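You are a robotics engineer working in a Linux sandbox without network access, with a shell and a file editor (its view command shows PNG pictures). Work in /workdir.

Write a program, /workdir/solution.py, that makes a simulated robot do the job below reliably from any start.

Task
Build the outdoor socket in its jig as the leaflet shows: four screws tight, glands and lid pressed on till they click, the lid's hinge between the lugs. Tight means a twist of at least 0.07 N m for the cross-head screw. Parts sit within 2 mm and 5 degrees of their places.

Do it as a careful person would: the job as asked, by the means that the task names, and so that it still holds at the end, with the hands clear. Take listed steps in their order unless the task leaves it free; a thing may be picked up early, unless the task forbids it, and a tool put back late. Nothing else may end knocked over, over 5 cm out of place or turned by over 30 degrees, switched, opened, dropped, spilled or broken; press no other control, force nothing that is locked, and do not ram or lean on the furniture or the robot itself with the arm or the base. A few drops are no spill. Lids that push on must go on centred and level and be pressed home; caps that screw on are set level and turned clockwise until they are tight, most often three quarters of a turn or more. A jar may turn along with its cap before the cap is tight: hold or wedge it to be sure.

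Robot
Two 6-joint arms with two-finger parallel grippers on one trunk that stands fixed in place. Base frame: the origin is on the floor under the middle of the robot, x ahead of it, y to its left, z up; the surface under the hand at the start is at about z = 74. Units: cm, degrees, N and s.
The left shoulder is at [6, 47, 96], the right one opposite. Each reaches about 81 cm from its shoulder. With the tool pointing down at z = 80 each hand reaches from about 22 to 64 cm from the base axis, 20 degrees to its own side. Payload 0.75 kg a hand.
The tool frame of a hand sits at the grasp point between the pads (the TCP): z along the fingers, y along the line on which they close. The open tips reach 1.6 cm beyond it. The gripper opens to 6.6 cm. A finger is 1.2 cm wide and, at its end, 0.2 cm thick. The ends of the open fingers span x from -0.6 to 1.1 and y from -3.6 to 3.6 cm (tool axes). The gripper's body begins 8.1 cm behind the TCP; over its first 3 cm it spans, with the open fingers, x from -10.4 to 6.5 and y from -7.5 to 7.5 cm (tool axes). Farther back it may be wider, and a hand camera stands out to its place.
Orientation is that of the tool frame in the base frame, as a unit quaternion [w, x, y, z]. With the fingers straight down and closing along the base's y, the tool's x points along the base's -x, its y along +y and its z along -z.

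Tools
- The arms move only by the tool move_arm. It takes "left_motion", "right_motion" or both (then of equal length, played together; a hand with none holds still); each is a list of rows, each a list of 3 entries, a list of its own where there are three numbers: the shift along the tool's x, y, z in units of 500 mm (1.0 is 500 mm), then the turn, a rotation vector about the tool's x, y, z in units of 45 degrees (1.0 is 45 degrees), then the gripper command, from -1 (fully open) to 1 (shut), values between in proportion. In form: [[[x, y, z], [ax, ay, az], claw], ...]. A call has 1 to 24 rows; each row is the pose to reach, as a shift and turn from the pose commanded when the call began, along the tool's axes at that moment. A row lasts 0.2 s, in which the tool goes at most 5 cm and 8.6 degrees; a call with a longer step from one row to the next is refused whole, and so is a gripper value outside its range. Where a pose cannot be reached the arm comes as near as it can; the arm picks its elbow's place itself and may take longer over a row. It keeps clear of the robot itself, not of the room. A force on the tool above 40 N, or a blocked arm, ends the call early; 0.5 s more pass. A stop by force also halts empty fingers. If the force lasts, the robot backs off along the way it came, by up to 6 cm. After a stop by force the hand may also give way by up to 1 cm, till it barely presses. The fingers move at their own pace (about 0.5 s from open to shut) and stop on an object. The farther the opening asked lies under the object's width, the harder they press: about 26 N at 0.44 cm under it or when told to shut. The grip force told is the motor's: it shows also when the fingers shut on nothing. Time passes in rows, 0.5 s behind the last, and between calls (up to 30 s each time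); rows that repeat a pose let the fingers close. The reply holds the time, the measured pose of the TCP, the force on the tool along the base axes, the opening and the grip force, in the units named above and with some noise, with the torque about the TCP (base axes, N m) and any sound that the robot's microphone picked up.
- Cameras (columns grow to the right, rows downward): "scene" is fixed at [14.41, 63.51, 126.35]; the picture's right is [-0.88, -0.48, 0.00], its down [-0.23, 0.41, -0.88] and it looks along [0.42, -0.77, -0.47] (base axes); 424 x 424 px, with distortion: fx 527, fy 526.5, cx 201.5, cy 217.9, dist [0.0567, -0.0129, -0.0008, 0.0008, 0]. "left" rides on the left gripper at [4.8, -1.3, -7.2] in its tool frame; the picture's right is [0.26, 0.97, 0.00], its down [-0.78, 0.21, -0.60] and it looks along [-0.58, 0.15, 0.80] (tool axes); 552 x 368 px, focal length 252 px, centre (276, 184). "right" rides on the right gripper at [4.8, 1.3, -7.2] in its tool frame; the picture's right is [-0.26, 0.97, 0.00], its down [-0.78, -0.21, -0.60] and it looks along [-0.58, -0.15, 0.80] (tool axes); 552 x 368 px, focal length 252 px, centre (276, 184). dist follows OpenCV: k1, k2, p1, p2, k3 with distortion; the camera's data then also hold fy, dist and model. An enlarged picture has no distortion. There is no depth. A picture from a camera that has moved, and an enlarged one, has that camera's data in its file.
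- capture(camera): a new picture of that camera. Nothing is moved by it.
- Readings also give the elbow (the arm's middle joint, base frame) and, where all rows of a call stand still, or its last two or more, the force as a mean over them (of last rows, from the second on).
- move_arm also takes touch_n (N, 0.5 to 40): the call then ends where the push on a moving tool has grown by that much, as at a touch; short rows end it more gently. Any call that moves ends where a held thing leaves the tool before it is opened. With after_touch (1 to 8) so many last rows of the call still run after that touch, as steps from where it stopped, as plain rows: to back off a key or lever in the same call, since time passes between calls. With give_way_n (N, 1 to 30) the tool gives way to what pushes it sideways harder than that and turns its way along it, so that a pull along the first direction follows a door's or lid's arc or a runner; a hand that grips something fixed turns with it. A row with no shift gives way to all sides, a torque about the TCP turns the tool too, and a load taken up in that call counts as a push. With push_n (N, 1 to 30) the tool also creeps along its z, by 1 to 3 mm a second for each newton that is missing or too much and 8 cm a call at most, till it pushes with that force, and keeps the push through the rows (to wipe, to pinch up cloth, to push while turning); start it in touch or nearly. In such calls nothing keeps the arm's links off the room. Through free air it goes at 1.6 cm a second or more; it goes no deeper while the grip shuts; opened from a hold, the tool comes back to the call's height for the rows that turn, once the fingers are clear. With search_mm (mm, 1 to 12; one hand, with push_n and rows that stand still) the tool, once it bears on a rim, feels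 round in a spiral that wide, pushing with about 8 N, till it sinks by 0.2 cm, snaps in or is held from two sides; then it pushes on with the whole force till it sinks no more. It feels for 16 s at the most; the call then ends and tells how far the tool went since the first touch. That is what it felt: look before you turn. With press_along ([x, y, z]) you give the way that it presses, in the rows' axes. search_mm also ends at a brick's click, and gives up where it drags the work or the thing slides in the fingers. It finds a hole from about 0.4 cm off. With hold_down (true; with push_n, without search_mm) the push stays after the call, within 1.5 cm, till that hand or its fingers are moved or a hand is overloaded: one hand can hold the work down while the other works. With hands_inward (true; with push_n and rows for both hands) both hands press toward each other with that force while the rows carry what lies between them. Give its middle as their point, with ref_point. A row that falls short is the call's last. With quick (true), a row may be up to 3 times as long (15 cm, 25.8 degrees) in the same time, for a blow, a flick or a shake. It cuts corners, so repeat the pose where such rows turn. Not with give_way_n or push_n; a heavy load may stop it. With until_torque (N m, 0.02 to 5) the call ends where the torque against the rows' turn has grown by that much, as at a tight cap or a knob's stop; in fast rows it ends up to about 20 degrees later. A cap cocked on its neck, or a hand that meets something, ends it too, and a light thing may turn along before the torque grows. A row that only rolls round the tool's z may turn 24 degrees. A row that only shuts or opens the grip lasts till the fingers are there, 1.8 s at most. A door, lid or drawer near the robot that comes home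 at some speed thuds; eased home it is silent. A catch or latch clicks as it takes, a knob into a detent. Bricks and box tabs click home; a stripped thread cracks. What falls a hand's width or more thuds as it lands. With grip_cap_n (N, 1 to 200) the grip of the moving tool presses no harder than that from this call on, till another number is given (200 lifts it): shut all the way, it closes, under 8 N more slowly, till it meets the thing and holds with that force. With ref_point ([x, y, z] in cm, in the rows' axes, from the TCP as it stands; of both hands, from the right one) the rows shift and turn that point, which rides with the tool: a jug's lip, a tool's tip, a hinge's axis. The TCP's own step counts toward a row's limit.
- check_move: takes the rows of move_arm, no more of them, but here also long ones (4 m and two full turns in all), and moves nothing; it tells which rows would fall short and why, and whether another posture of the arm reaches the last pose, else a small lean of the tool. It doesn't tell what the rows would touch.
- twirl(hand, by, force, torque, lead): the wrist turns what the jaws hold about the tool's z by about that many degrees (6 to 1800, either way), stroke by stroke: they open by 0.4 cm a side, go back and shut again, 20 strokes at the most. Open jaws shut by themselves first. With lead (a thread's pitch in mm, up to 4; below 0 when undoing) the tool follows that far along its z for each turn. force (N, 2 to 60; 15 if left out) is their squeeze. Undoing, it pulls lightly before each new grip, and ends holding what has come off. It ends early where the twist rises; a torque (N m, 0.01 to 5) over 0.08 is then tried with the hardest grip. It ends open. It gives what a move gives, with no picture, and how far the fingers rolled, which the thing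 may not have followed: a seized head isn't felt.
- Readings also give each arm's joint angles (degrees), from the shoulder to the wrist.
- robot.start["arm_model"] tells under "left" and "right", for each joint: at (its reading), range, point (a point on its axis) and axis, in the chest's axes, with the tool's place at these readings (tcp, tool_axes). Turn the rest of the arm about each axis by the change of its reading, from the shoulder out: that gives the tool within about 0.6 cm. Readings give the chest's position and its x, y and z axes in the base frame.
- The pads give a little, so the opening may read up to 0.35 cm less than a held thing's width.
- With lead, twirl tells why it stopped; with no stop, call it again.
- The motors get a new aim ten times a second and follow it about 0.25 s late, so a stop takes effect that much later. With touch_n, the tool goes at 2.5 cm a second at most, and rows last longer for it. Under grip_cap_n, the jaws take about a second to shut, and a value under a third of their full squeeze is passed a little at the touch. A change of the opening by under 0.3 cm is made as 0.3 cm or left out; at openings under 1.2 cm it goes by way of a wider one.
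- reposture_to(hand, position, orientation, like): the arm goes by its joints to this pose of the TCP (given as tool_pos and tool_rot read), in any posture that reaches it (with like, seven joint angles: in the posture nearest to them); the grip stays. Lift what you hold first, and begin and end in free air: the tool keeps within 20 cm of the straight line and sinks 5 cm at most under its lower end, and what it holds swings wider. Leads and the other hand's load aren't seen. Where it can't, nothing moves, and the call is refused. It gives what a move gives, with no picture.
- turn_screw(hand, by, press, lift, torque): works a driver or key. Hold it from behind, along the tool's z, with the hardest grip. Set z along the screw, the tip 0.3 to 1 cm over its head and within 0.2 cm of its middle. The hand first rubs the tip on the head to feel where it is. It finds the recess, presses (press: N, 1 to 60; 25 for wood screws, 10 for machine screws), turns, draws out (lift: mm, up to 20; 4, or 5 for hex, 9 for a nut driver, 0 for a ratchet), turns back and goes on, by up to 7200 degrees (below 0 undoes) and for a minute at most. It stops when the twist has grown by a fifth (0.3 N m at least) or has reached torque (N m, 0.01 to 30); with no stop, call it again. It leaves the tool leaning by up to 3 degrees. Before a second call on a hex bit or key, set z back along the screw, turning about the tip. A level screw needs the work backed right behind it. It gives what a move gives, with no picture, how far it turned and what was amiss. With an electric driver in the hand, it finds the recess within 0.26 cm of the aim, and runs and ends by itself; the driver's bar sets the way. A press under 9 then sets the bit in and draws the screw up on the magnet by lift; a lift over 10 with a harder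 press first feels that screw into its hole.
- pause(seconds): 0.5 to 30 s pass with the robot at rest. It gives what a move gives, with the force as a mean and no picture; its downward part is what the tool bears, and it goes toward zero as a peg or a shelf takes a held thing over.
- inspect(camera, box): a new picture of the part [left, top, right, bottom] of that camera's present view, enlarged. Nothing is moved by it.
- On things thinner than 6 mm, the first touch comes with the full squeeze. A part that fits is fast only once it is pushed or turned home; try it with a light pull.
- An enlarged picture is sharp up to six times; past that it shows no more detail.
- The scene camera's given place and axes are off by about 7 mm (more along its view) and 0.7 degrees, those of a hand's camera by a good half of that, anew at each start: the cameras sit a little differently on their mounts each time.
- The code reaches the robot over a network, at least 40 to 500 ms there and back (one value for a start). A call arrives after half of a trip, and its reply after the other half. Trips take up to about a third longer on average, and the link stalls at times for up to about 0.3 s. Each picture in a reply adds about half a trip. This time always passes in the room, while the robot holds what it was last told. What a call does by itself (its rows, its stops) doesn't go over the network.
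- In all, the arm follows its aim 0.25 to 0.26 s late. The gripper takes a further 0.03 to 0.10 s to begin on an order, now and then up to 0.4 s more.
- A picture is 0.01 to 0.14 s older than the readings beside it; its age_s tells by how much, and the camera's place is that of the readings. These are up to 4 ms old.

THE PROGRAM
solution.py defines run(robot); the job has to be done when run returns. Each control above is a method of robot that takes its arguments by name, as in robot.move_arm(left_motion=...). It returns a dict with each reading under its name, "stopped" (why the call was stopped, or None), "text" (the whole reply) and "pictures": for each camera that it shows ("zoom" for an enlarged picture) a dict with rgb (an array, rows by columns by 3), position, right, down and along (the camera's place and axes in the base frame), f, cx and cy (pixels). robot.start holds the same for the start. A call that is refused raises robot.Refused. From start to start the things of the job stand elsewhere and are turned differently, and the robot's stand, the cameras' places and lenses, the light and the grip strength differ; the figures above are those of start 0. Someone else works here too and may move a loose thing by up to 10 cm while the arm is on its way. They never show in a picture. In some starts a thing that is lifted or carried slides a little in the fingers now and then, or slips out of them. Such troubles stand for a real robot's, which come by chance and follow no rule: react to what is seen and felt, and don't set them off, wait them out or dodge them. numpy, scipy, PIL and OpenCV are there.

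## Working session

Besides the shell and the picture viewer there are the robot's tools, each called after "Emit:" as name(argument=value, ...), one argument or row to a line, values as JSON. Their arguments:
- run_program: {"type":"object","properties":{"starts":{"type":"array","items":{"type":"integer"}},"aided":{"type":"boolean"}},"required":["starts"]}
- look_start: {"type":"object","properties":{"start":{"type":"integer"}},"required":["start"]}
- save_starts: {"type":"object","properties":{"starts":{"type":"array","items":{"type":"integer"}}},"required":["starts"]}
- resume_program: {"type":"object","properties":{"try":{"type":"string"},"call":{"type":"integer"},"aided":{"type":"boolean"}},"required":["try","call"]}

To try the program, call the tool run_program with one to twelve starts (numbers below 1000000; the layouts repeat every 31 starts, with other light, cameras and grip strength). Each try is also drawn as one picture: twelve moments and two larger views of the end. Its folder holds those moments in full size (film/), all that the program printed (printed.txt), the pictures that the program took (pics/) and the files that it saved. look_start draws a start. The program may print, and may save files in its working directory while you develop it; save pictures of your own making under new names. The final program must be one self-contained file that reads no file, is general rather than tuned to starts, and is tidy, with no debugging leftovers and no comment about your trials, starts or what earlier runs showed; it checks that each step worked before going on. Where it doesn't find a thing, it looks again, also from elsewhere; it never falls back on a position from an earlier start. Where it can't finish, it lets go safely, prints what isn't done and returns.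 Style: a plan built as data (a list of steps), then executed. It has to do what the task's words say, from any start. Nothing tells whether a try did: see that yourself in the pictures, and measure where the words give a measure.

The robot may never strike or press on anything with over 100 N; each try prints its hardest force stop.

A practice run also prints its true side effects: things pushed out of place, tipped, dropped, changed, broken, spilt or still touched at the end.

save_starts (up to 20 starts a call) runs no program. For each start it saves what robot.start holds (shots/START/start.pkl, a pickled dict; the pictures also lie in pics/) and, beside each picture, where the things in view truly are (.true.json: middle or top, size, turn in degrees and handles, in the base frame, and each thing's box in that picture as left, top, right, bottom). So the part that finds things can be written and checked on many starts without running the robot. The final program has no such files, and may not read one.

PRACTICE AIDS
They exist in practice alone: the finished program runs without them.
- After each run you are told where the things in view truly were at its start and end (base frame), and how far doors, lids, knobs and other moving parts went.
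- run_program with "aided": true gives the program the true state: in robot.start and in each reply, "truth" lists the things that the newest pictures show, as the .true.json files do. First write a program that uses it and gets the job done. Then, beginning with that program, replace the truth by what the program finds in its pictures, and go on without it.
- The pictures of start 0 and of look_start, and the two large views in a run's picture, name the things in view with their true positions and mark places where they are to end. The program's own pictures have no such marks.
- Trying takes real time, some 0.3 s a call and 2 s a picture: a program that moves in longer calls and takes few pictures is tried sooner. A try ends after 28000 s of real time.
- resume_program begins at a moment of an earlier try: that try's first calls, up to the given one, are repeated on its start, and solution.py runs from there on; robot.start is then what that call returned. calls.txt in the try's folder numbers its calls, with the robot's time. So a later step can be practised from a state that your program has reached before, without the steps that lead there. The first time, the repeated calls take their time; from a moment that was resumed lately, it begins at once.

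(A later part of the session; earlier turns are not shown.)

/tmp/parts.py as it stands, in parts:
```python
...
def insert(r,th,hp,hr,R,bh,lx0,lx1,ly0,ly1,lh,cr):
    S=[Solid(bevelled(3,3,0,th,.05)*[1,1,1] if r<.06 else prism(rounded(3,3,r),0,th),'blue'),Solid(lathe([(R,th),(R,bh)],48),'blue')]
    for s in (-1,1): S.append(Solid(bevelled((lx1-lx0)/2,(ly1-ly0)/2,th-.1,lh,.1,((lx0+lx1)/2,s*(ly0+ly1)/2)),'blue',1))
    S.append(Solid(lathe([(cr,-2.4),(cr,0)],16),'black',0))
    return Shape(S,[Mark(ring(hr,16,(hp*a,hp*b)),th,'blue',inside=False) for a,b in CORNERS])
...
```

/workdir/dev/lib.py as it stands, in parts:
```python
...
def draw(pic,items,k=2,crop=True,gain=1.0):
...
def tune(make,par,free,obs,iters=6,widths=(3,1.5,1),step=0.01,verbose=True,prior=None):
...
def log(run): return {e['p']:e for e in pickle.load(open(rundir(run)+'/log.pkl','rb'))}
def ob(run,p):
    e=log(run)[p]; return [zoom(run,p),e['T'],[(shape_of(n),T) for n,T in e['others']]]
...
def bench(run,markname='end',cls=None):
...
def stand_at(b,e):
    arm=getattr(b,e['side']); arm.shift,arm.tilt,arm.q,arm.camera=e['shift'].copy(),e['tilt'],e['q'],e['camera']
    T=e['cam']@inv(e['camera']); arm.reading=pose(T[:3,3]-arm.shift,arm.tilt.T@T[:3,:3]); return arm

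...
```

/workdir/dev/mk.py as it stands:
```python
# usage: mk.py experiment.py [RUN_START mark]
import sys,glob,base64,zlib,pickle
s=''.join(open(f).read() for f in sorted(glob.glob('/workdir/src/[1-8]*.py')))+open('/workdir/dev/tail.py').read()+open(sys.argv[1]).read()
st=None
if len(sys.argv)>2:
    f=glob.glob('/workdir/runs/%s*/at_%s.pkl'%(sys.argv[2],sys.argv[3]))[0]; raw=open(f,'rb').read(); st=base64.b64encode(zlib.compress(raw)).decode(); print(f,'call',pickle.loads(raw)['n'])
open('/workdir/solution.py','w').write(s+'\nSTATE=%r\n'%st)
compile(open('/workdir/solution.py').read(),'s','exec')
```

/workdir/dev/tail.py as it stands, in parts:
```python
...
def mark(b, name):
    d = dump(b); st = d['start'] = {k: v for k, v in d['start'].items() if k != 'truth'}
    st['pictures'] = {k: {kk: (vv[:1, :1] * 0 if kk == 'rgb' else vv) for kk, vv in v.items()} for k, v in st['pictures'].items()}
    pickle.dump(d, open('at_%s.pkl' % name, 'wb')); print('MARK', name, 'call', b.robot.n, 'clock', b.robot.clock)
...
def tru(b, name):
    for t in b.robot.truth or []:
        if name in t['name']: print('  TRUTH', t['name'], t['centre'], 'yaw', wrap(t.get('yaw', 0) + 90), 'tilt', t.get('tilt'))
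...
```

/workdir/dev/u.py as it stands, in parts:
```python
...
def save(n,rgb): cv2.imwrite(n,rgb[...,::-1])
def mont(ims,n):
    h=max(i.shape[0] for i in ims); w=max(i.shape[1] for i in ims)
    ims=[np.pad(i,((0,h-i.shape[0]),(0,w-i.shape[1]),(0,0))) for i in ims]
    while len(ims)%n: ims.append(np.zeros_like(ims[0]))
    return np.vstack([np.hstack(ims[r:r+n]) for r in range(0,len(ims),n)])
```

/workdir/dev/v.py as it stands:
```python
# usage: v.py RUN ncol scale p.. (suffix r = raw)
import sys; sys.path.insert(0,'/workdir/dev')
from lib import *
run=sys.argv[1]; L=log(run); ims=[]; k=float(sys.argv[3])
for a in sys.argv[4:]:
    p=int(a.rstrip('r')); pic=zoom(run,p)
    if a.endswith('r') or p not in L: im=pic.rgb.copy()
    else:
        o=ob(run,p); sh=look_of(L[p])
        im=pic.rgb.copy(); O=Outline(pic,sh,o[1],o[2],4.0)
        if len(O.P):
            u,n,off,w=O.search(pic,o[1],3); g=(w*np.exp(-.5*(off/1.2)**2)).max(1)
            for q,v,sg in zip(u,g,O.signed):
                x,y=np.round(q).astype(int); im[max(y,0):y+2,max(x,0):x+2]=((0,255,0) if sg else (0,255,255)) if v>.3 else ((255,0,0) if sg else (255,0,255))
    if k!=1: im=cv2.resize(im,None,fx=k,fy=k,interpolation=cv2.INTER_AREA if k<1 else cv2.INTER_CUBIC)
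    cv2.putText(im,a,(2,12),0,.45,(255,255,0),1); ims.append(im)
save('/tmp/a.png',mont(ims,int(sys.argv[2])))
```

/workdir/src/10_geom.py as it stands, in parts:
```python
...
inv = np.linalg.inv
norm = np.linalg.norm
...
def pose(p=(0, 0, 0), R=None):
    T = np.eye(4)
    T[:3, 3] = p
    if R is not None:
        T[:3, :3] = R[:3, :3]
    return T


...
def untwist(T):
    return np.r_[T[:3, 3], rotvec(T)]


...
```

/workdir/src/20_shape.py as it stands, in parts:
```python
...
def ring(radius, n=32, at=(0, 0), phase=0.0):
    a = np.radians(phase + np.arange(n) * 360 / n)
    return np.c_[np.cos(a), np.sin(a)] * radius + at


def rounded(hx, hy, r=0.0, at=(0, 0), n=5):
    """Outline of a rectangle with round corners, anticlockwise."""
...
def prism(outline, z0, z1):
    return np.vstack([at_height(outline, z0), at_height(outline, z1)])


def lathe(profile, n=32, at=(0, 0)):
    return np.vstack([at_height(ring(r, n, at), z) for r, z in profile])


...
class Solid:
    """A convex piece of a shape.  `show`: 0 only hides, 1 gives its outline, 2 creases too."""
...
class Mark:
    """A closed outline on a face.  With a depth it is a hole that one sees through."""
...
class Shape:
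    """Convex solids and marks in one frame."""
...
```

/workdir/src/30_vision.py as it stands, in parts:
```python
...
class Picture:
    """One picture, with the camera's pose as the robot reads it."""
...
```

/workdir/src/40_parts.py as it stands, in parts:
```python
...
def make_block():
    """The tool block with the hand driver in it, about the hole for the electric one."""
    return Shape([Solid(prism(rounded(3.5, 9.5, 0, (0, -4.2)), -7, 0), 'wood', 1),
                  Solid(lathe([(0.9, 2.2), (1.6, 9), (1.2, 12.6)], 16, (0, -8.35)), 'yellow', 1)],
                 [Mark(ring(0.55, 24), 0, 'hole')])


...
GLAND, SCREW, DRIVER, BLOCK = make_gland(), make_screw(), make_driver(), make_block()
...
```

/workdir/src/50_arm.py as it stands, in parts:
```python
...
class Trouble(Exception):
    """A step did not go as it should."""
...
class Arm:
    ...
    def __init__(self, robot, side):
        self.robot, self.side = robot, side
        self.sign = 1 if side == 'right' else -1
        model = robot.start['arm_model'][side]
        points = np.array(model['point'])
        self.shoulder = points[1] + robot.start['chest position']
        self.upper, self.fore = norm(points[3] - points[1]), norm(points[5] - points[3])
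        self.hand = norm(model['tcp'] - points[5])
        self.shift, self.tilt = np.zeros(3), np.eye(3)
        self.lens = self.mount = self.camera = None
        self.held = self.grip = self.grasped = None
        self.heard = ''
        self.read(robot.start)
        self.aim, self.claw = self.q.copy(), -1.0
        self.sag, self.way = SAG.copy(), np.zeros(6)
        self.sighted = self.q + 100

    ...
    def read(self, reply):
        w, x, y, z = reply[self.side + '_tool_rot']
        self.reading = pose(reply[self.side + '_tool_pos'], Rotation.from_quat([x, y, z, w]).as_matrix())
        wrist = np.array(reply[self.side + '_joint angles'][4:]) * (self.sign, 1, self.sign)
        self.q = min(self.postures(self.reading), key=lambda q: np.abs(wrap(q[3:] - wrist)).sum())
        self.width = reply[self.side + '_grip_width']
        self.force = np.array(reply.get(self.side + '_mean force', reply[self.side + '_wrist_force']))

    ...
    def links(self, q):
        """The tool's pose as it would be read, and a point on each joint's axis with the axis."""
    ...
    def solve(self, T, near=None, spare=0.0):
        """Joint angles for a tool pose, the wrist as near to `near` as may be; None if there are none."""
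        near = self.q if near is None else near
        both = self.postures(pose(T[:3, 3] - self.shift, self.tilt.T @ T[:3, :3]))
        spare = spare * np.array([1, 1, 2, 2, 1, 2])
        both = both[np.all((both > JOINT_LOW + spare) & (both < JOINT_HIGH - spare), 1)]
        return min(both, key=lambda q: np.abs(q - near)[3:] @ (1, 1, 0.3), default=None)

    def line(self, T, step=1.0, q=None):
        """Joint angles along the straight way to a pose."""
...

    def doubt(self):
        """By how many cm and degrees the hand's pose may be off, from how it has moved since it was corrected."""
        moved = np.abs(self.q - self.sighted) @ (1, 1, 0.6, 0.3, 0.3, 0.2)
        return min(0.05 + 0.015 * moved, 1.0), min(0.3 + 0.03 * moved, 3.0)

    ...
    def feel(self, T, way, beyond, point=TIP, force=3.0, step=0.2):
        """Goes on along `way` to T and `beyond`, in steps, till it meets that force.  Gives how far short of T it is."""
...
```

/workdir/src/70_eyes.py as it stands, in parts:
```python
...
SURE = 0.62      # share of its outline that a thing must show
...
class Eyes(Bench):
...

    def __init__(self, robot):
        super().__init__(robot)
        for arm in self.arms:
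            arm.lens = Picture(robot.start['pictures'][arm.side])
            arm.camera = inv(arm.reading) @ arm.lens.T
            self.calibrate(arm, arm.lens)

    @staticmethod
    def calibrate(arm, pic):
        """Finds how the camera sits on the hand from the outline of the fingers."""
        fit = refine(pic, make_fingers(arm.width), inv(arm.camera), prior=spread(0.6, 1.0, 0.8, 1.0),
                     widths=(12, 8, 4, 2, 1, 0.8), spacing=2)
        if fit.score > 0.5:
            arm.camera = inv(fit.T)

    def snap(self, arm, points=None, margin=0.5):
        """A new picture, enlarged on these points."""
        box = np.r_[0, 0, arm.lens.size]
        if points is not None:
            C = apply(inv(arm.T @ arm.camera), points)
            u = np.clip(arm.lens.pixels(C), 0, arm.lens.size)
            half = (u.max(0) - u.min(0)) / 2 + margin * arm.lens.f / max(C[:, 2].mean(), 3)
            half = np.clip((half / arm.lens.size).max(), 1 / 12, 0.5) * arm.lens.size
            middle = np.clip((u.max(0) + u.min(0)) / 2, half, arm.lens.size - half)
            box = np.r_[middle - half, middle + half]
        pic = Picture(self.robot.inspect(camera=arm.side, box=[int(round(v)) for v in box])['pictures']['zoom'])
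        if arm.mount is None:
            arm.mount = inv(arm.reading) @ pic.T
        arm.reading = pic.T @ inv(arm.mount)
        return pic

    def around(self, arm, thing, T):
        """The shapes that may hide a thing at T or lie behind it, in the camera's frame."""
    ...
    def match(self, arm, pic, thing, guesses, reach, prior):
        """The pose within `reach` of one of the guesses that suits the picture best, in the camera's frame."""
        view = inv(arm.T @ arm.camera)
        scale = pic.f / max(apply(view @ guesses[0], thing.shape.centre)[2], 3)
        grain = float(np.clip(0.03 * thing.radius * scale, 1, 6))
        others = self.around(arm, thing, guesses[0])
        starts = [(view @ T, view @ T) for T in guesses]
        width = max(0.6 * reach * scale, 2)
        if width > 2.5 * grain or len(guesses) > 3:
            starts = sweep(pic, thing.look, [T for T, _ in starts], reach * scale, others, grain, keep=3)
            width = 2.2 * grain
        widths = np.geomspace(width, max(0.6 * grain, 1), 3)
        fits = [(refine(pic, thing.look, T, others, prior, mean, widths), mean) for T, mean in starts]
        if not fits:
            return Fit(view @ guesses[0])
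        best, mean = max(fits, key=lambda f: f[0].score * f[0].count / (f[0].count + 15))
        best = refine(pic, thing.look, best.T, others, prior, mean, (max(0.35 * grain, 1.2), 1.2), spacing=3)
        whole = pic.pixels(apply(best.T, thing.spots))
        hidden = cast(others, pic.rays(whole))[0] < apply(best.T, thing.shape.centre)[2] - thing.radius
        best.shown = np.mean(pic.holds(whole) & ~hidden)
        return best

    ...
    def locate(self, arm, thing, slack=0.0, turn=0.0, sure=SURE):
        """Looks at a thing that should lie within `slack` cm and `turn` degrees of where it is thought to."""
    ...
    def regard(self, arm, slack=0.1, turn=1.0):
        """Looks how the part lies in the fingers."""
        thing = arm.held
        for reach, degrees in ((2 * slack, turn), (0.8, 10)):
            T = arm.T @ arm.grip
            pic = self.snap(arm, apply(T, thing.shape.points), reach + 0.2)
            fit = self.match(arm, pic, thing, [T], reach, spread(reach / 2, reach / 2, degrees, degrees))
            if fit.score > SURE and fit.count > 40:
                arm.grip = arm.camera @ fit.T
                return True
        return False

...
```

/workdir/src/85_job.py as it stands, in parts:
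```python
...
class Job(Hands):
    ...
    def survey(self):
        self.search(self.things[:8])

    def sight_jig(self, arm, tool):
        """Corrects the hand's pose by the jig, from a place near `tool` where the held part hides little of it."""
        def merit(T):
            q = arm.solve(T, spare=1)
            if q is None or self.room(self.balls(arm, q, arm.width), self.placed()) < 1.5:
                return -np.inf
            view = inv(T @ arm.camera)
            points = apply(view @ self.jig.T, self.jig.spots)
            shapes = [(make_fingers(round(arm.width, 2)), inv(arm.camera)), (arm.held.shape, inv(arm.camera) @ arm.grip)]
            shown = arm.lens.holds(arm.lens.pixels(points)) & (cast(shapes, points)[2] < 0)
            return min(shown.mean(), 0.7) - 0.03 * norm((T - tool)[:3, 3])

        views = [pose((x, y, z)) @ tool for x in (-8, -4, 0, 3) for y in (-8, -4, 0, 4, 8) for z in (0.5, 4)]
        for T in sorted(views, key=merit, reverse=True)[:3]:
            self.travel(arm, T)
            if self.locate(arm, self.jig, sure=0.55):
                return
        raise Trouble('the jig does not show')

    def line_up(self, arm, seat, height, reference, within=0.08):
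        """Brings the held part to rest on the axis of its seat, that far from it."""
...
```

```bash
cd /workdir; export OMP_NUM_THREADS=1 OPENBLAS_NUM_THREADS=1; cat >> dev/tail.py <<'E'
def again(f, *a, n=3):
    for k in range(n):
        try: return f(*a)
        except Slipped as e: print('SLIP', e)
    raise Trouble('slips')
E
cat > dev/e4.py <<'E'
def experiment(b):
    b.survey(); mark(b,'survey')
    again(b.seat_box); tru(b,'box'); mark(b,'box')
    part=b.strip
    arm,grip,seat=again(b.bring,part); mark(b,'stripover')
    T,point=b.line_up(arm,seat,4.5,b.box); tru(b,'strip')
    T,point=b.line_up(arm,seat,1.8,b.box); tru(b,'strip'); mark(b,'stripin')
    arm.feel(seat@inv(arm.grip),-Z,0.3,point,force=4)
    b.regard(arm); b.locate(arm,b.box); tru(b,'strip')
E
python3 dev/mk.py dev/e4.py
```

```text
(no output)
```

Emit:
run_program(
  starts=[0],
  aided=true,
)

```text
start 0: the program ran to its end; ended at 250 s after 172 calls; force stops 0; side effects: os strip is still touched; os strip does not stay where it was left; picture: runs/021_start0/film.png
truly, at the start (base frame, cm): large socket box middle [32.4, -10.4, 76.5], turned 174.0 degrees; terminal strip middle [47.1, 7.4, 74.7], turned 89.0 degrees; large gasket middle [38.7, 15.2, 75.4], turned -66.0 degrees; large socket insert middle [61.3, -7.1, 76.2], turned -1.0 degrees; large cable gland middle [45.4, -25.1, 75.5], turned 67.0 degrees; large cable gland middle [42.5, -31.7, 75.5], turned 67.0 degrees; cross-head screw middle [42.2, -21.8, 75.2], turned 67.0 degrees; cross-head screw middle [40.8, -25.1, 75.2], turned 67.0 degrees; cross-head screw middle [39.4, -28.4, 75.2], turned 67.0 degrees; cross-head screw middle [37.9, -31.7, 75.2], turned 67.0 degrees; large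 socket lid middle [54.3, 13.6, 74.6], turned -57.0 degrees; gasket rest middle [38.7, 15.2, 74.6], turned -66.0 degrees; electric cross screwdriver middle [60.5, -20.0, 89.9], turned -97.0 degrees; cross screwdriver middle [59.6, -28.3, 84.1], turned -97.0 degrees; screw stand middle [42.1, -27.7, 74.6], turned -113.0 degrees; way bar (green end pushed in: it drives in; red: o middle [60.0, -19.9, 84.8], slid to 0.5 (shut -0.5, open 0.5)
truly, at the end (base frame, cm): large socket box middle [50.4, -5.0, 77.9], turned 180.0 degrees; terminal strip middle [50.5, -5.1, 81.1], turned 0.0 degrees; large gasket middle [38.7, 15.2, 75.4], turned -66.0 degrees; large socket insert middle [61.3, -7.1, 76.2], turned -1.0 degrees; large cable gland middle [42.5, -31.7, 75.5], turned 67.0 degrees; cross-head screw middle [40.8, -25.1, 75.2], turned 67.0 degrees; cross-head screw middle [39.4, -28.4, 75.2], turned 67.0 degrees; large socket lid middle [54.3, 13.6, 74.6], turned -57.0 degrees; electric cross screwdriver shaft middle [60.6, -20.0, 79.5], turned to -0.0 degrees (shut 0.0, open 360.0); electric cross screwdriver middle [60.5, -20.0, 89.9], turned -97.0 degrees; tool block middle [60.1, -24.2, 77.5], turned -97.0 degrees; gasket rest middle [38.7, 15.2, 74.6], turned -66.0 degrees; screw stand middle [42.1, -27.7, 74.6], turned -113.0 degrees; outdoor socket leaflet middle [79.2, -4.0, 87.3], turned -84.0 degrees; spring clip middle [45.4, 47.8, 77.7], turned -90.0 degrees; pillar thumb nut middle [45.4, 52.2, 76.7], turned 90.0 degrees
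truly, parts that move: way bar (green end pushed in: it drives in; red: o slides from -5 (shut) to 5 (open) mm: 5 at the start, 5 to 5 on the way, 5 at the end; electric cross screwdriver shaft turns from 0 (shut) to 360 (open) degrees: -0 at the start, -0 to -0 on the way, -0 at the end
[ 0.  -0.   0.3]
   feel left 0.10 short 0.01 [0.08 0.12 0.01] [ 0.2 -0.1  0.6]
   feel left -0.10 short 0.00 [0.09 0.08 0.  ] [ 1.  -1.   3.2]
  [125 p44] l sees terminal strip 0.99 n274 reach 2.3 d [ 0.04  0.03 -0.05] [0.4 0.3 0. ]
[125] plan ('terminal strip', 'right', 15, 'F', array([50.86, -5.24]), 0, array([ 0.26, -0.  , -0.97]), True)
  [133 p45] r sees terminal strip 1.00 n241 reach 3.1 d [ 0.31 -0.2  -0.08] [ 0.1 -1.1  1.4]
  [135 p46] r sees terminal strip 0.89 n502 reach 0.4 d [ 0.03 -0.    0.06] [ 0.  -0.1  0.1]
  [137 p47] r sees terminal strip 0.92 n517 reach 0.2 d [-0.02 -0.01 -0.02] [-0.  -0.1  0. ]
[140] settle (array([ 0.05, -0.01,  0.03]), array([ 0.27, -0.17,  0.04]))
  [144 p48] r sees terminal strip 0.80 n428 reach 0.3 d [ 0.14 -0.14  0.05] [-0.3 -0.7 -0.7]
[144] pick (True, 1.48, array([-0.09, -0.01, -0.01, -0.69, -0.89, -0.45]))
  [147 p49] r sees jig 0.84 n403 reach 2.1 d [-0.22 -0.04  0.09] [-0.1  1.4  0. ]
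MARK stripover call 149 clock 215.0
  [150 p50] r sees terminal strip 0.89 n454 reach 0.2 d [ 0.11 -0.19  0.03] [0.1 0.3 0.1]
  [151 p51] r sees box 0.61 n431 reach 0.2 d [ 0.03 -0.03 -0.02] [-0.   0.  -0.1]
  line up [-0.11  0.1   2.15] [0.3 0.5 0.3]
[154] settle (array([-0.22,  0.25,  0.06]), array([-0.01,  0.01,  0.27]))
  [155 p52] r sees terminal strip 0.88 n458 reach 0.2 d [ 0.11 -0.16  0.03] [0.  0.2 0. ]
  [156 p53] r sees box 0.69 n485 reach 0.2 d [0.01 0.   0.02] [0.  0.  0.1]
  line up [-0.14  0.09  0.07] [-0.   0.1  0.2]
[159] settle (array([ 0.06, -0.02, -0.04]), array([ 0.09, -0.01, -0.08]))
  [160 p54] r sees terminal strip 0.87 n457 reach 0.2 d [ 0.12 -0.16  0.03] [0.  0.2 0.1]
  [161 p55] r sees box 0.63 n491 reach 0.1 d [-0.   -0.02 -0.  ] [ 0. -0.  0.]
  line up [ 0.18 -0.16 -0.02] [ 0.1  0.2 -0. ]
[162] settle (array([-0.03,  0.01,  0.12]), array([-0.16, -0.09,  0.01]))
  [163 p56] r sees terminal strip 0.87 n456 reach 0.2 d [ 0.11 -0.15  0.03] [0.1 0.3 0.1]
  [164 p57] r sees box 0.64 n495 reach 0.1 d [-0.01  0.03  0.  ] [-0. -0.  0.]
  line up [ 0.1  -0.17  0.15] [-0.1  0.2  0.1]
[167] settle (array([-0.22,  0.02, -0.24]), array([-0.39,  0.06,  0.21]))
  [168 p58] r sees terminal strip 0.87 n458 reach 0.2 d [ 0.11 -0.16  0.06] [0.  0.2 0.1]
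  [169 p59] r sees box 0.68 n506 reach 0.1 d [ 0.02 -0.01  0.01] [0. 0. 0.]
  line up [-0.13 -0.13 -0.2 ] [-0.4  0.3  0.3]
[172] settle (array([-0.02,  0.03,  0.16]), array([0.2 , 0.13, 0.07]))
TROUBLE the terminal strip cannot be lined up
MARK end call 172 clock 250.0
```

```bash
cd /workdir; export OMP_NUM_THREADS=1 OPENBLAS_NUM_THREADS=1; head -62 runs/021_start0/printed.txt; cat runs/021_start0/pics/000_right.json; echo; ls runs/021_start0/pics | head -8; cat runs/021_start0/pics/001_zoom.json; cat > /tmp/t.py <<'E'
import sys; sys.path.insert(0,'/workdir/dev')
from lib import *
for run in ('019','020','021'):
  b=bench(run)
  for a in b.arms:
    st=b.robot.start
    w,x,y,z=st[a.side+'_tool_rot']; R=pose(st[a.side+'_tool_pos'], Rotation.from_quat([x, y, z, w]).as_matrix())
    print(a.side,untwist(inv(R)@a.lens.T),untwist(a.mount), untwist(a.camera))
print({k:v for k,v in st['pictures']['left'].items() if k!='rgb'}, st['left_tool_pos'], st['left_tool_rot'])
E
python3 /tmp/t.py
```

```text
  [6 p2] r sees jig 0.73 n1039 reach 1.0 d [ 0.14  0.04 -0.21] [0.2 0.  0.1]
  [7 p3] r sees stand 0.87 n625 reach 1.0 d [-0.03  0.01  0.07] [-0.4 -1.5  0.2]
  [8 p4] r sees electric driver 0.61 n488 reach 1.0 d [-0.08 -0.08  0.09] [-0.   0.5  0.3]
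  [9 p5] r sees electric driver 0.61 n488 reach 1.0 d [-0.12 -0.06  0.13] [-0.   0.5  0.4]
  [10 p6] r sees box 0.97 n761 reach 1.0 d [-0.07 -0.13  0.11] [-0.1  0.1  9.9]
  [11 p7] r sees insert 0.90 n566 reach 1.0 d [ 0.06 -0.14 -0.22] [ 0.5 -0.2 -1.8]
  [12 p8] r sees gasket 0.94 n525 reach 1.0 d [-0.07 -0.17 -0.04] [-0.1  0.7  0.2]
  [16 p10] r sees jig 0.70 n408 reach 3.0 d [-0.67  0.15 -0.02] [-0.1  1.2 -0.1]
  [17 p11] r sees electric driver 0.52 n499 reach 1.0 d [0.11 0.04 0.12] [ 0.2 -0.4 -0.5]
  [18 p12] r sees electric driver 0.53 n499 reach 1.0 d [0.11 0.03 0.13] [ 0.1 -0.4 -0.5]
  [19 p13] r sees terminal strip 0.94 n293 reach 1.0 d [-0.36 -0.95  0.02] [1.5 2.5 3.7]
  [23 p15] l sees jig 0.97 n131 reach 3.9 d [0.2  0.31 0.42] [ 1.7 -0.8 -1.3]
  [24 p16] l sees lid 0.88 n206 reach 1.0 d [ 0.06 -0.01 -0.13] [-3.5 -0.3  1.4]
  [28 p18] l sees jig 0.83 n460 reach 2.8 d [-0.68  1.74 -1.5 ] [3.  0.5 0.3]
  [32 p20] r sees jig 0.75 n809 reach 3.4 d [-0.09  0.26 -0.49] [ 0.7 -0.  -0.3]
  [38 p22] l sees jig 0.72 n928 reach 3.2 d [ 0.14 -0.27 -0.09] [-0.2 -0.5  0.2]
  [42 p24] r sees jig 0.73 n903 reach 3.5 d [ 0.35  0.07 -0.05] [ 0.1 -0.3  0.6]
  [43 p25] r sees electric driver 0.64 n590 reach 1.0 d [-0.07 -0.   -0.06] [-0.  -0.3  0.8]
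MARK survey call 43 clock 50.0
[43] plan ('box', 'right', 15, 'F', array([50.86, -5.24]), 0, array([ 0.26,  0.  , -0.97]), True)
  [48 p26] r sees box 0.97 n515 reach 3.3 d [ 0.16 -0.2   0.94] [0.5 0.8 0.4]
  [50 p27] r sees box 0.83 n768 reach 0.3 d [-0.05  0.01 -0.01] [0. 0. 0.]
  [52 p28] r sees box 0.86 n774 reach 0.3 d [ 0.02 -0.02 -0.  ] [ 0.  0. -0.]
[55] settle (array([ 0.09, -0.01, -0.11]), array([-0.  ,  0.  , -0.13]))
  [59 p29] r sees box 0.71 n799 reach 0.3 d [-0.07 -0.13  0.01] [-0.1  0.2  0.1]
[59] pick (True, 5.93, array([-0.27, -0.02,  0.05, -0.05, -0.11,  0.44]))
  [64 p30] r sees jig 0.69 n634 reach 2.1 d [-0.35 -0.08 -0.13] [-0.1  0.7 -0. ]
  [67 p31] r sees box 0.62 n826 reach 0.2 d [ 0.08 -0.15  0.04] [0.1 0.2 0. ]
  [68 p32] r sees box 0.63 n741 reach 0.8 d [ 0.01  0.01 -0.  ] [-0.1 -0.1 -0. ]
  [69 p33] r sees jig 0.70 n207 reach 2.1 d [ 0.27 -0.02 -0.14] [ 0.  -2.4 -0.4]
  line up [-0.01 -0.1   1.33] [-0.3  2.9  0.6]
[72] settle (array([-0.  ,  0.01, -0.04]), array([-0.03,  0.12, -0.06]))
  [73 p34] r sees box 0.63 n823 reach 0.2 d [ 0.09 -0.14  0.02] [0.2 0.4 0. ]
  [74 p35] r sees jig 0.67 n274 reach 0.5 d [ 0.05 -0.03  0.03] [-0.1  0.2  0.2]
  line up [ 0.02 -0.12 -0.06] [ 0.2  0.2 -0.2]
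   feel left 5.34 short 5.40 [0.04 0.07 5.4 ] [0.6 1.7 0.4]
   feel left 4.84 short 5.35 [0.02 0.11 5.35] [-1.3  0.4  3. ]
   feel left 4.34 short 4.58 [-0.02  0.14  4.58] [0.5 1.4 0.2]
   feel left 3.84 short 4.01 [-0.05  0.12  4.01] [1.1 2.  0.1]
   feel left 3.34 short 3.39 [-0.01  0.07  3.39] [-0.3  0.8  0.2]
   feel left 2.84 short 2.98 [-0.01  0.14  2.98] [0.2 1.4 0.6]
   feel left 2.34 short 2.43 [-0.02  0.16  2.43] [0.2 1.2 0.3]
   feel left 1.84 short 2.02 [-0.    0.17  2.02] [0.1 1.5 1.2]
   feel left 1.34 short 1.60 [-0.    0.18  1.6 ] [-0.1  0.9  2. ]
   feel left 0.84 short 1.26 [-0.    0.17  1.26] [-0.9  0.7  3.4]
   feel left 0.34 short 0.82 [0.03 0.17 0.82] [-0.5  0.5  3.4]
   feel left -0.16 short 0.15 [0.02 0.15 0.15] [0.1 1.3 3.1]
   feel left -0.66 short 0.06 [0.15 0.15 0.06] [-3.3 -2.5  7.3]
  [91 p36] r sees jig 0.80 n771 reach 0.2 d [-0.12  0.01  0.11] [0.1 1.7 0.1]
  [92 p37] r sees box 0.72 n695 reach 0.6 d [0.03 0.01 0.01] [ 0.2  0.1 -0.1]
[ 0.03  0.01  0.01  0.19  0.14 -0.13]
  TRUTH large socket box [50.4, -5.0, 77.9] yaw -90.0 tilt 0
MARK box call 92 clock 124.2
[92] plan ('terminal strip', 'left', 0, 'n', array([32.,  0.]), 0, array([ 0.,  0., -1.]), False)
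  [100 p38] l sees terminal strip 0.97 n218 reach 2.9 d [ 0.35 -0.25 -0.14] [-1.2  0.2 -0.9]
  [102 p39] l sees terminal strip 0.82 n490 reach 0.3 d [-0.01  0.02 -0.  ] [-0.1  0.1 -0. ]
  [104 p40] l sees terminal strip 0.83 n510 reach 0.2 d [-0.01 -0.01  0.02] [-0.  0. -0.]
  [106 p41] l sees terminal strip 0.86 n511 reach 0.2 d [ 0.    0.01 -0.03] [-0.  0. -0.]
[108] settle (array([-0.08, -0.01, -0.06]), array([ 0.12, -0.17,  0.05]))
  [112 p42] l sees terminal strip 0.73 n406 reach 0.3 d [-0.13  0.07 -0.05] [1.2 0.6 0.1]
[112] pick (True, 1.48, array([ 0.07,  0.03,  0.  ,  0.57, -0.75, -0.01]))
  [115 p43] l sees terminal strip 0.82 n466 reach 0.2 d [-0.11 -0.04  0.09] [-0.6  0.9  0.1]
{"position": [29.36, -23.14, 114.97], "right": [0.2541, 0.9671, -0.0168], "down": [0.786, -0.1964, 0.5861], "along": [0.5635, -0.1621, -0.8101], "f": 252.2, "cx": 276.0, "cy": 184.0, "age_s": 0.026}
000_left.json
000_left.png
000_right.json
000_right.png
000_scene.json
000_scene.png
006_zoom.json
006_zoom.png
left [  4.833  -1.309  -7.177 -31.103 -23.872  72.387] [  4.869  -1.307  -7.163 -31.035 -23.908  72.412] [  4.167  -1.287  -6.434 -31.185 -23.925  72.536]
right [  4.762   1.199  -7.152 -25.679 -33.281 100.835] [  4.727   1.206  -7.161 -25.521 -33.248 100.812] [  4.242   0.989  -6.882 -25.774 -33.458 100.886]
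left [  4.833  -1.309  -7.177 -31.103 -23.872  72.387] [  4.902  -1.321  -7.186 -31.138 -23.831  72.464] [  4.167  -1.287  -6.434 -31.185 -23.925  72.536]
right [  4.762   1.199  -7.152 -25.679 -33.281 100.835] [  4.747   1.185  -7.155 -25.593 -33.295 100.785] [  4.242   0.989  -6.882 -25.774 -33.458 100.886]
left [  4.833  -1.309  -7.177 -31.103 -23.872  72.387] [  4.828  -1.32   -7.145 -31.032 -23.891  72.41 ] [  4.167  -1.287  -6.434 -31.185 -23.925  72.536]
right [  4.762   1.199  -7.152 -25.679 -33.281 100.835] [  4.741   1.19   -7.148 -25.583 -33.299 100.793] [  4.242   0.989  -6.882 -25.774 -33.458 100.886]
{'position': array([ 30.01,   4.41, 104.83]), 'right': array([-0.251,  0.968,  0.021]), 'down': array([0.786, 0.191, 0.588]), 'along': array([ 0.565,  0.165, -0.809]), 'f': 252.2, 'cx': 276.0, 'cy': 184.0, 'age_s': 0.022} [34.75, 5.82, 97.61] [-0.007, 0.003, 1.0, 0.009]cat: runs/021_start0/pics/001_zoom.json: No such file or directory
```

```bash
cd /workdir; export OMP_NUM_THREADS=1 OPENBLAS_NUM_THREADS=1; cat > /tmp/t.py <<'E'
import sys; sys.path.insert(0,'/workdir/dev')
from lib import *
np.set_printoptions(precision=2)
run='021'; b=bench(run); L=log(run)
for p,e in L.items():
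    arm=stand_at(b,e); d=untwist(inv(arm.links(e['q'])[0])@arm.reading); w=[n for n,T in e['others'] if not isinstance(n,str)]
    print(p,e['n'],e['side'][0],w,d,e['q'].round(0))
E
python3 /tmp/t.py | awk 'NR%1==0' | tail -42
```

```text
13 19 r [6.61] [ 0.07 -0.04  0.01  0.16  0.2   0.04] [ 35. -79.  79.  -2.  90.  34.]
15 23 l [6.61] [-0. -0. -0.  0. -0.  0.] [-53. -62.  59.   0.  94. -52.]
16 24 l [6.61] [-0.   -0.01 -0.01  0.02 -0.01  0.  ] [-53. -62.  59.   0.  94. -52.]
18 28 l [6.61] [ 0.03  0.    0.   -0.02  0.01  0.01] [-34. -74.  76.  -0.  86. -34.]
20 32 r [6.61] [ 0.02  0.05 -0.01 -0.02  0.04 -0.01] [ 50. -41.  28.  -8. 100.  38.]
22 38 l [6.61] [ 0.02 -0.01 -0.   -0.04 -0.02  0.08] [-44. -46.  37.   6.  93. -32.]
24 42 r [6.61] [-0.    0.02 -0.01 -0.07 -0.06  0.04] [ 56. -68.  66.   6. 100.  57.]
25 43 r [6.61] [-0.    0.04 -0.03 -0.1  -0.08  0.02] [ 56. -68.  66.   6. 100.  57.]
26 48 r [6.61] [ 0.08  0.15 -0.   -0.02 -0.19 -0.12] [ 62. -50.  89. -22.  50. -99.]
27 50 r [6.61] [ 0.08  0.13 -0.02  0.07 -0.18 -0.01] [  60.  -50.   89.  -20.   48. -101.]
28 52 r [6.61] [ 0.13  0.14 -0.01 -0.09 -0.22  0.02] [  61.  -50.   90.  -21.   47. -101.]
29 59 r [5.93] [ 0.12  0.12 -0.02 -0.08 -0.27  0.01] [  60.  -51.   89.  -20.   50. -102.]
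30 64 r [5.93] [ 0.11  0.16  0.01 -0.05 -0.16  0.03] [  44.  -48.   63.  -12.   66. -133.]
31 67 r [5.93] [ 0.11  0.16 -0.01  0.04 -0.27 -0.08] [  47.  -23.   24.  -12.   81. -132.]
32 68 r [5.93] [ 0.11  0.15 -0.01  0.05 -0.26 -0.08] [  47.  -23.   24.  -12.   81. -132.]
33 69 r [5.93] [ 0.11  0.15 -0.01  0.06 -0.26 -0.08] [  47.  -23.   24.  -12.   81. -132.]
34 73 r [5.93] [ 0.13  0.15  0.02  0.03 -0.25 -0.04] [  48.  -25.   32.  -15.   74. -129.]
35 74 r [5.93] [ 0.13  0.16  0.03  0.02 -0.25 -0.04] [  48.  -25.   32.  -15.   74. -129.]
36 91 r [6.61] [ 0.1   0.15  0.01  0.01 -0.23 -0.05] [  48.  -24.   32.  -15.   72. -129.]
37 92 r [6.61] [ 0.09  0.15 -0.02 -0.02 -0.26 -0.05] [  48.  -24.   32.  -15.   72. -129.]
38 100 l [2.58] [ 0.07  0.1  -0.05 -0.17 -0.15  0.07] [ -45.  -23.   41.    3.   73. -134.]
39 102 l [2.58] [ 0.03  0.1  -0.01 -0.12 -0.16  0.04] [ -44.  -21.   40.    2.   71. -132.]
40 104 l [2.58] [ 0.03  0.11 -0.05 -0.23 -0.14  0.07] [ -44.  -22.   41.    1.   70. -132.]
41 106 l [2.58] [ 0.03  0.1  -0.03 -0.12 -0.11  0.08] [ -44.  -21.   41.    1.   71. -132.]
42 112 l [1.48] [ 0.03  0.09 -0.05 -0.19 -0.13  0.05] [ -45.  -24.   41.    2.   72. -133.]
43 115 l [1.48] [ 0.05 -0.01 -0.02 -0.12 -0.    0.02] [-61. -31.  55.   1.  65. -61.]
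44 125 l [2.58] [ 0.03 -0.03 -0.02 -0.01 -0.07  0.  ] [-62. -31.  54.   2.  67. -62.]
45 133 r [2.58] [ 0.09  0.14 -0.02 -0.02 -0.23  0.03] [  68.  -34.   64.  -19.   58. -103.]
46 135 r [2.58] [ 0.1   0.14 -0.02  0.06 -0.18  0.08] [  67.  -32.   65.  -19.   55. -104.]
47 137 r [2.58] [ 0.12  0.18 -0.01  0.02 -0.24  0.06] [  67.  -32.   65.  -20.   55. -104.]
48 144 r [1.48] [ 0.14  0.13 -0.01  0.03 -0.15  0.06] [  67.  -34.   64.  -19.   57. -105.]
49 147 r [1.48] [ 0.13  0.15 -0.01  0.01 -0.12  0.06] [  47.  -25.   34.  -12.   71. -131.]
50 150 r [1.48] [ 0.12  0.19  0.01  0.07 -0.19 -0.02] [  47.  -24.   33.  -12.   73. -131.]
51 151 r [1.48] [ 0.12  0.19  0.01  0.07 -0.19 -0.01] [  47.  -24.   33.  -12.   73. -131.]
52 155 r [1.48] [ 0.11  0.16  0.    0.06 -0.15  0.06] [  47.  -23.   35.  -12.   70. -130.]
53 156 r [1.48] [ 0.11  0.16  0.    0.05 -0.16  0.06] [  47.  -23.   35.  -12.   70. -130.]
54 160 r [1.48] [ 0.13  0.16  0.01  0.02 -0.16 -0.07] [  47.  -23.   35.  -12.   70. -130.]
55 161 r [1.48] [ 0.12  0.18  0.02  0.02 -0.17 -0.06] [  47.  -23.   35.  -12.   70. -130.]
56 163 r [1.48] [ 0.13  0.16 -0.    0.09 -0.28 -0.02] [  47.  -23.   35.  -12.   70. -130.]
57 164 r [1.48] [ 0.13  0.16 -0.    0.09 -0.28 -0.02] [  47.  -23.   35.  -12.   70. -130.]
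58 168 r [1.48] [ 0.13  0.16 -0.02  0.01 -0.25 -0.04] [  47.  -23.   35.  -12.   70. -130.]
59 169 r [1.48] [ 0.13  0.16 -0.02  0.   -0.25 -0.04] [  47.  -23.   35.  -12.   70. -130.]
```

```bash
cd /workdir; export OMP_NUM_THREADS=1 OPENBLAS_NUM_THREADS=1; python3 - <<'E'
def sub(f,a,b,n=1):
    s=open(f).read(); assert a in s,(f,a); open(f,'w').write(s.replace(a,b,n))
sub('src/70_eyes.py',"""        pic = Picture(self.robot.inspect(camera=arm.side, box=[int(round(v)) for v in box])['pictures']['zoom'])
        if arm.mount is None:
            arm.mount = inv(arm.reading) @ pic.T
        arm.reading = pic.T @ inv(arm.mount)
        return pic
""","""        return Picture(self.robot.inspect(camera=arm.side, box=[int(round(v)) for v in box])['pictures']['zoom'])
""")
sub('src/50_arm.py',"self.lens = self.mount = self.camera = None","self.lens = self.camera = None")
E
cat > dev/ed.py <<'E'
def sub(f,a,b,n=1):
    f='/workdir/src/'+f if '/' not in f else f
    s=open(f).read(); assert a in s,(f,a); open(f,'w').write(s.replace(a,b,n))
E
python3 dev/v.py 021 2 1 4 25 33 36 31 53
```

```text
(no output)
```

View /tmp/a.png

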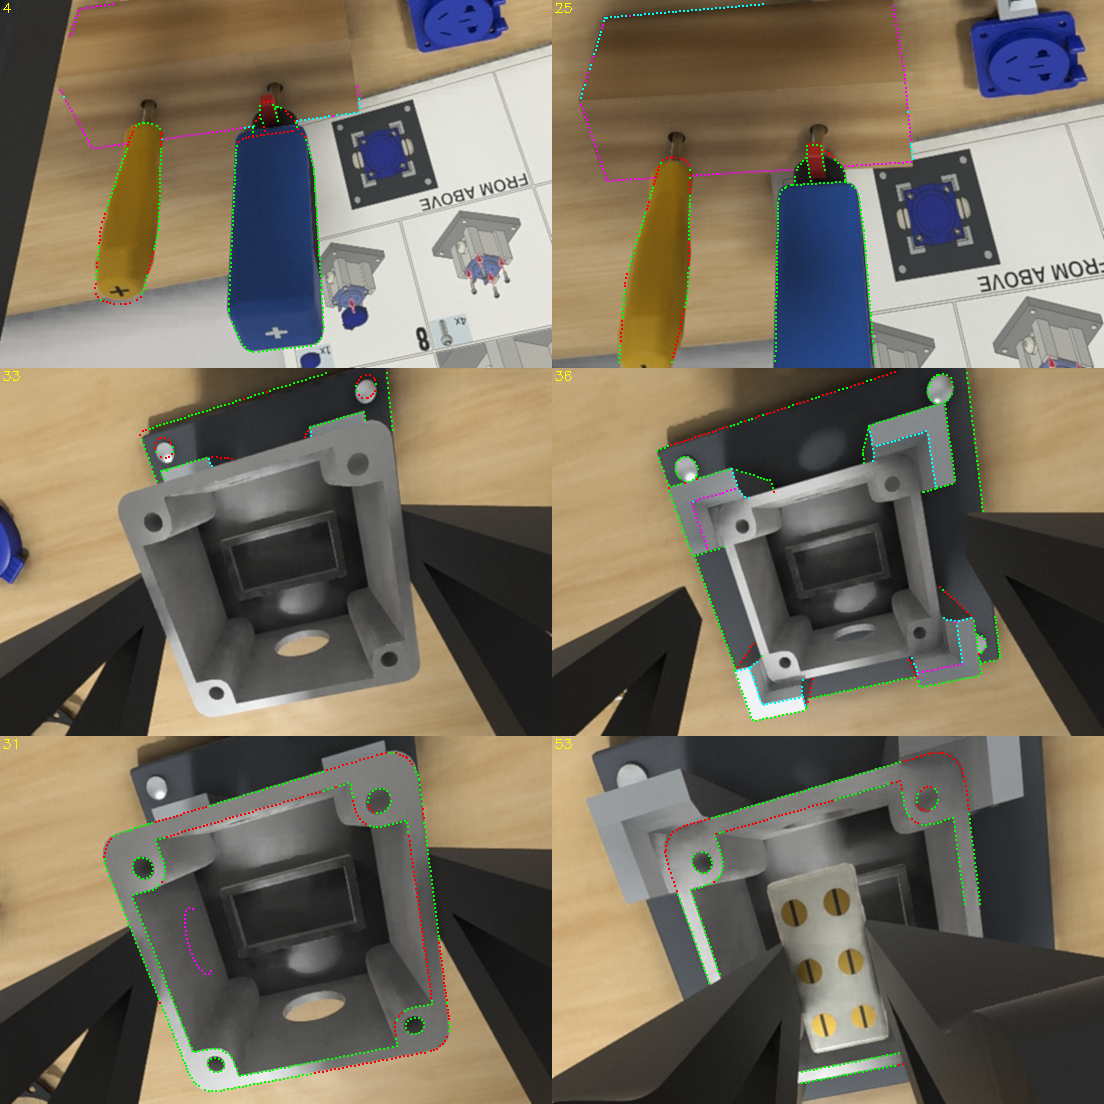

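```bash
cd /workdir; export OMP_NUM_THREADS=1 OPENBLAS_NUM_THREADS=1; cat > /tmp/t.py <<'E'
import sys; sys.path.insert(0,'/workdir/dev')
from lib import *
def mk(r0,z0,r1,z1,r2,z2,r3,z3,x,y):
    return Shape(DRIVER.solids+[Solid(lathe([(r0,z0),(r1,z1),(r2,z2),(r3,z3)],24,(x,y))+Z*6.4,'yellow',1)],DRIVER.marks)
obs=[ob('021',p) for p in (4,11,25)]
par=dict(r0=.9,z0=2.2,r1=1.55,z1=8.5,r2=1.3,z2=11.8,r3=.8,z3=12.5,x=0,y=-8.35)
par=tune(mk,par,list(par),obs,iters=9,widths=(5,3,1.5))
save('/tmp/a.png',mont([draw(o[0],[(mk(**par),o[1])],k=1,crop=False) for o in obs],3))
E
python3 /tmp/t.py
```

```text
{'r0': 0.999, 'z0': 2.93, 'r1': 1.481, 'z1': 8.687, 'r2': 1.509, 'z2': 11.321, 'r3': 1.102, 'z3': 12.611, 'x': -0.077, 'y': -8.104} 
 sd [0.009 0.037 0.01  0.144 0.009 0.049 0.015 0.027 0.042 0.01 ] 
 scores [0.87 0.85 0.91]
```

View /tmp/a.png

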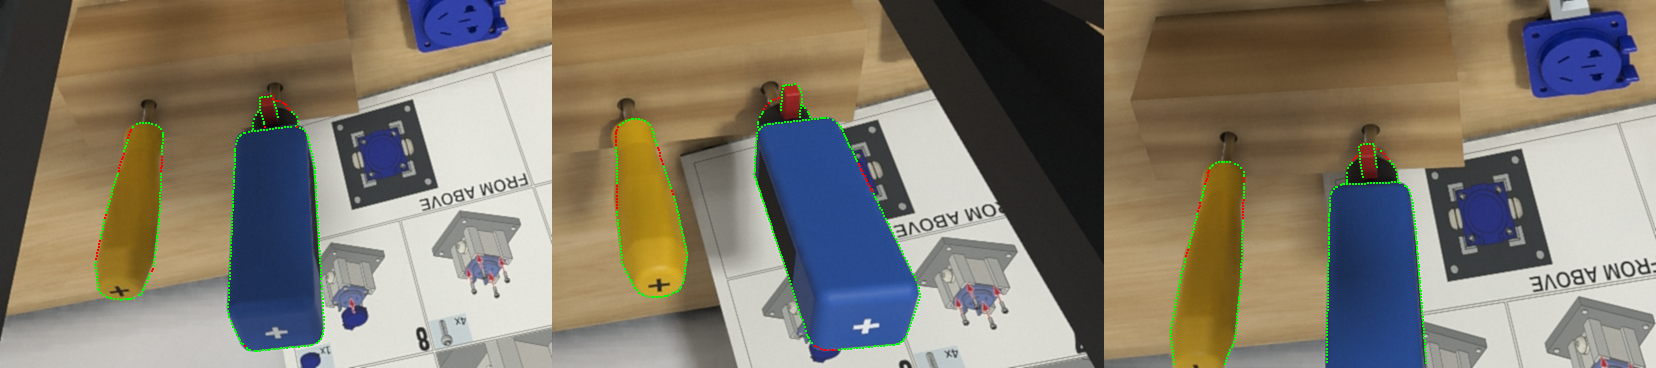

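```bash
cd /workdir; export OMP_NUM_THREADS=1 OPENBLAS_NUM_THREADS=1; python3 - <<'E'
import sys; sys.path.insert(0,'dev'); from ed import sub
sub('40_parts.py',"""    return Shape([Solid(prism(rounded(3.5, 9.5, 0, (0, -4.2)), -7, 0), 'wood', 1),
                  Solid(lathe([(0.9, 2.2), (1.6, 9), (1.2, 12.6)], 16, (0, -8.35)), 'yellow', 1)],
                 [Mark(ring(0.55, 24), 0, 'hole')])""","""    handle = lathe([(1.0, 2.9), (1.48, 8.7), (1.5, 11.3), (1.1, 12.6)], 24, (0, -8.15))
    return Shape([Solid(prism(rounded(3.5, 9.5, 0, (0, -4.2)), -7, 0), 'wood', 0), Solid(handle, 'yellow', 1)],
                 [Mark(ring(0.55, 24), 0, 'hole')])""")
sub('50_arm.py','''    def doubt(self):
        """By how many cm and degrees the hand's pose may be off, from how it has moved since it was corrected."""
        moved = np.abs(self.q - self.sighted) @ (1, 1, 0.6, 0.3, 0.3, 0.2)
''','''    @staticmethod
    def apart(a, b):
        return np.abs(a - b) @ (1, 1, 0.6, 0.3, 0.3, 0.2)

    def doubt(self):
        """By how many cm and degrees the hand's pose may be off, from how it has moved since it was corrected."""
        moved = self.apart(self.q, self.sighted)
''')
sub('85_job.py',"return min(shown.mean(), 0.7) - 0.03 * norm((T - tool)[:3, 3])","return min(shown.mean(), 0.6) - 0.006 * arm.apart(q, goal)")
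sub('85_job.py',"            q = arm.solve(T, spare=1)\n","            q = arm.solve(T, goal, spare=1)\n")
sub('85_job.py',"        views = [pose((x, y, z)) @ tool for x in (-8, -4, 0, 3) for y in (-8, -4, 0, 4, 8) for z in (0.5, 4)]",
"        goal = arm.line(tool, q=arm.solve(tool))[-1]\n        views = [pose((x, y, z)) @ tool for x in (-8, -4, -2, 0, 2, 4) for y in (-8, -4, 0, 4, 8) for z in (0, 3)]")
sub('70_eyes.py',"            if fit.score > SURE and fit.count > 40:\n                arm.grip","            if fit.score > SURE - 0.1 and fit.count > 40:\n                arm.grip")
sub('70_eyes.py',"(max(0.35 * grain, 1.2), 1.2), spacing=3)","(max(0.35 * grain, fine), fine), spacing=3)")
sub('70_eyes.py',"        others = self.around(arm, thing, guesses[0])\n        starts","        fine = max(0.028 * scale, 1.2)\n        others = self.around(arm, thing, guesses[0])\n        starts")
E
cat > dev/e4.py <<'E'
def experiment(b):
    part=b.strip; arm=b.right; seat=b.jig.T@part.seat
    T,point=b.line_up(arm,seat,4.5,b.box); tru(b,'strip')
    T,point=b.line_up(arm,seat,1.8,b.box); tru(b,'strip'); mark(b,'stripin')
    arm.feel(seat@inv(arm.grip),-Z,0.3,point,force=4)
    b.regard(arm); b.locate(arm,b.box,sure=.4); tru(b,'strip')
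E
python3 dev/mk.py dev/e4.py 021 stripover
```

```text
/workdir/runs/021_start0/at_stripover.pkl call 149
```

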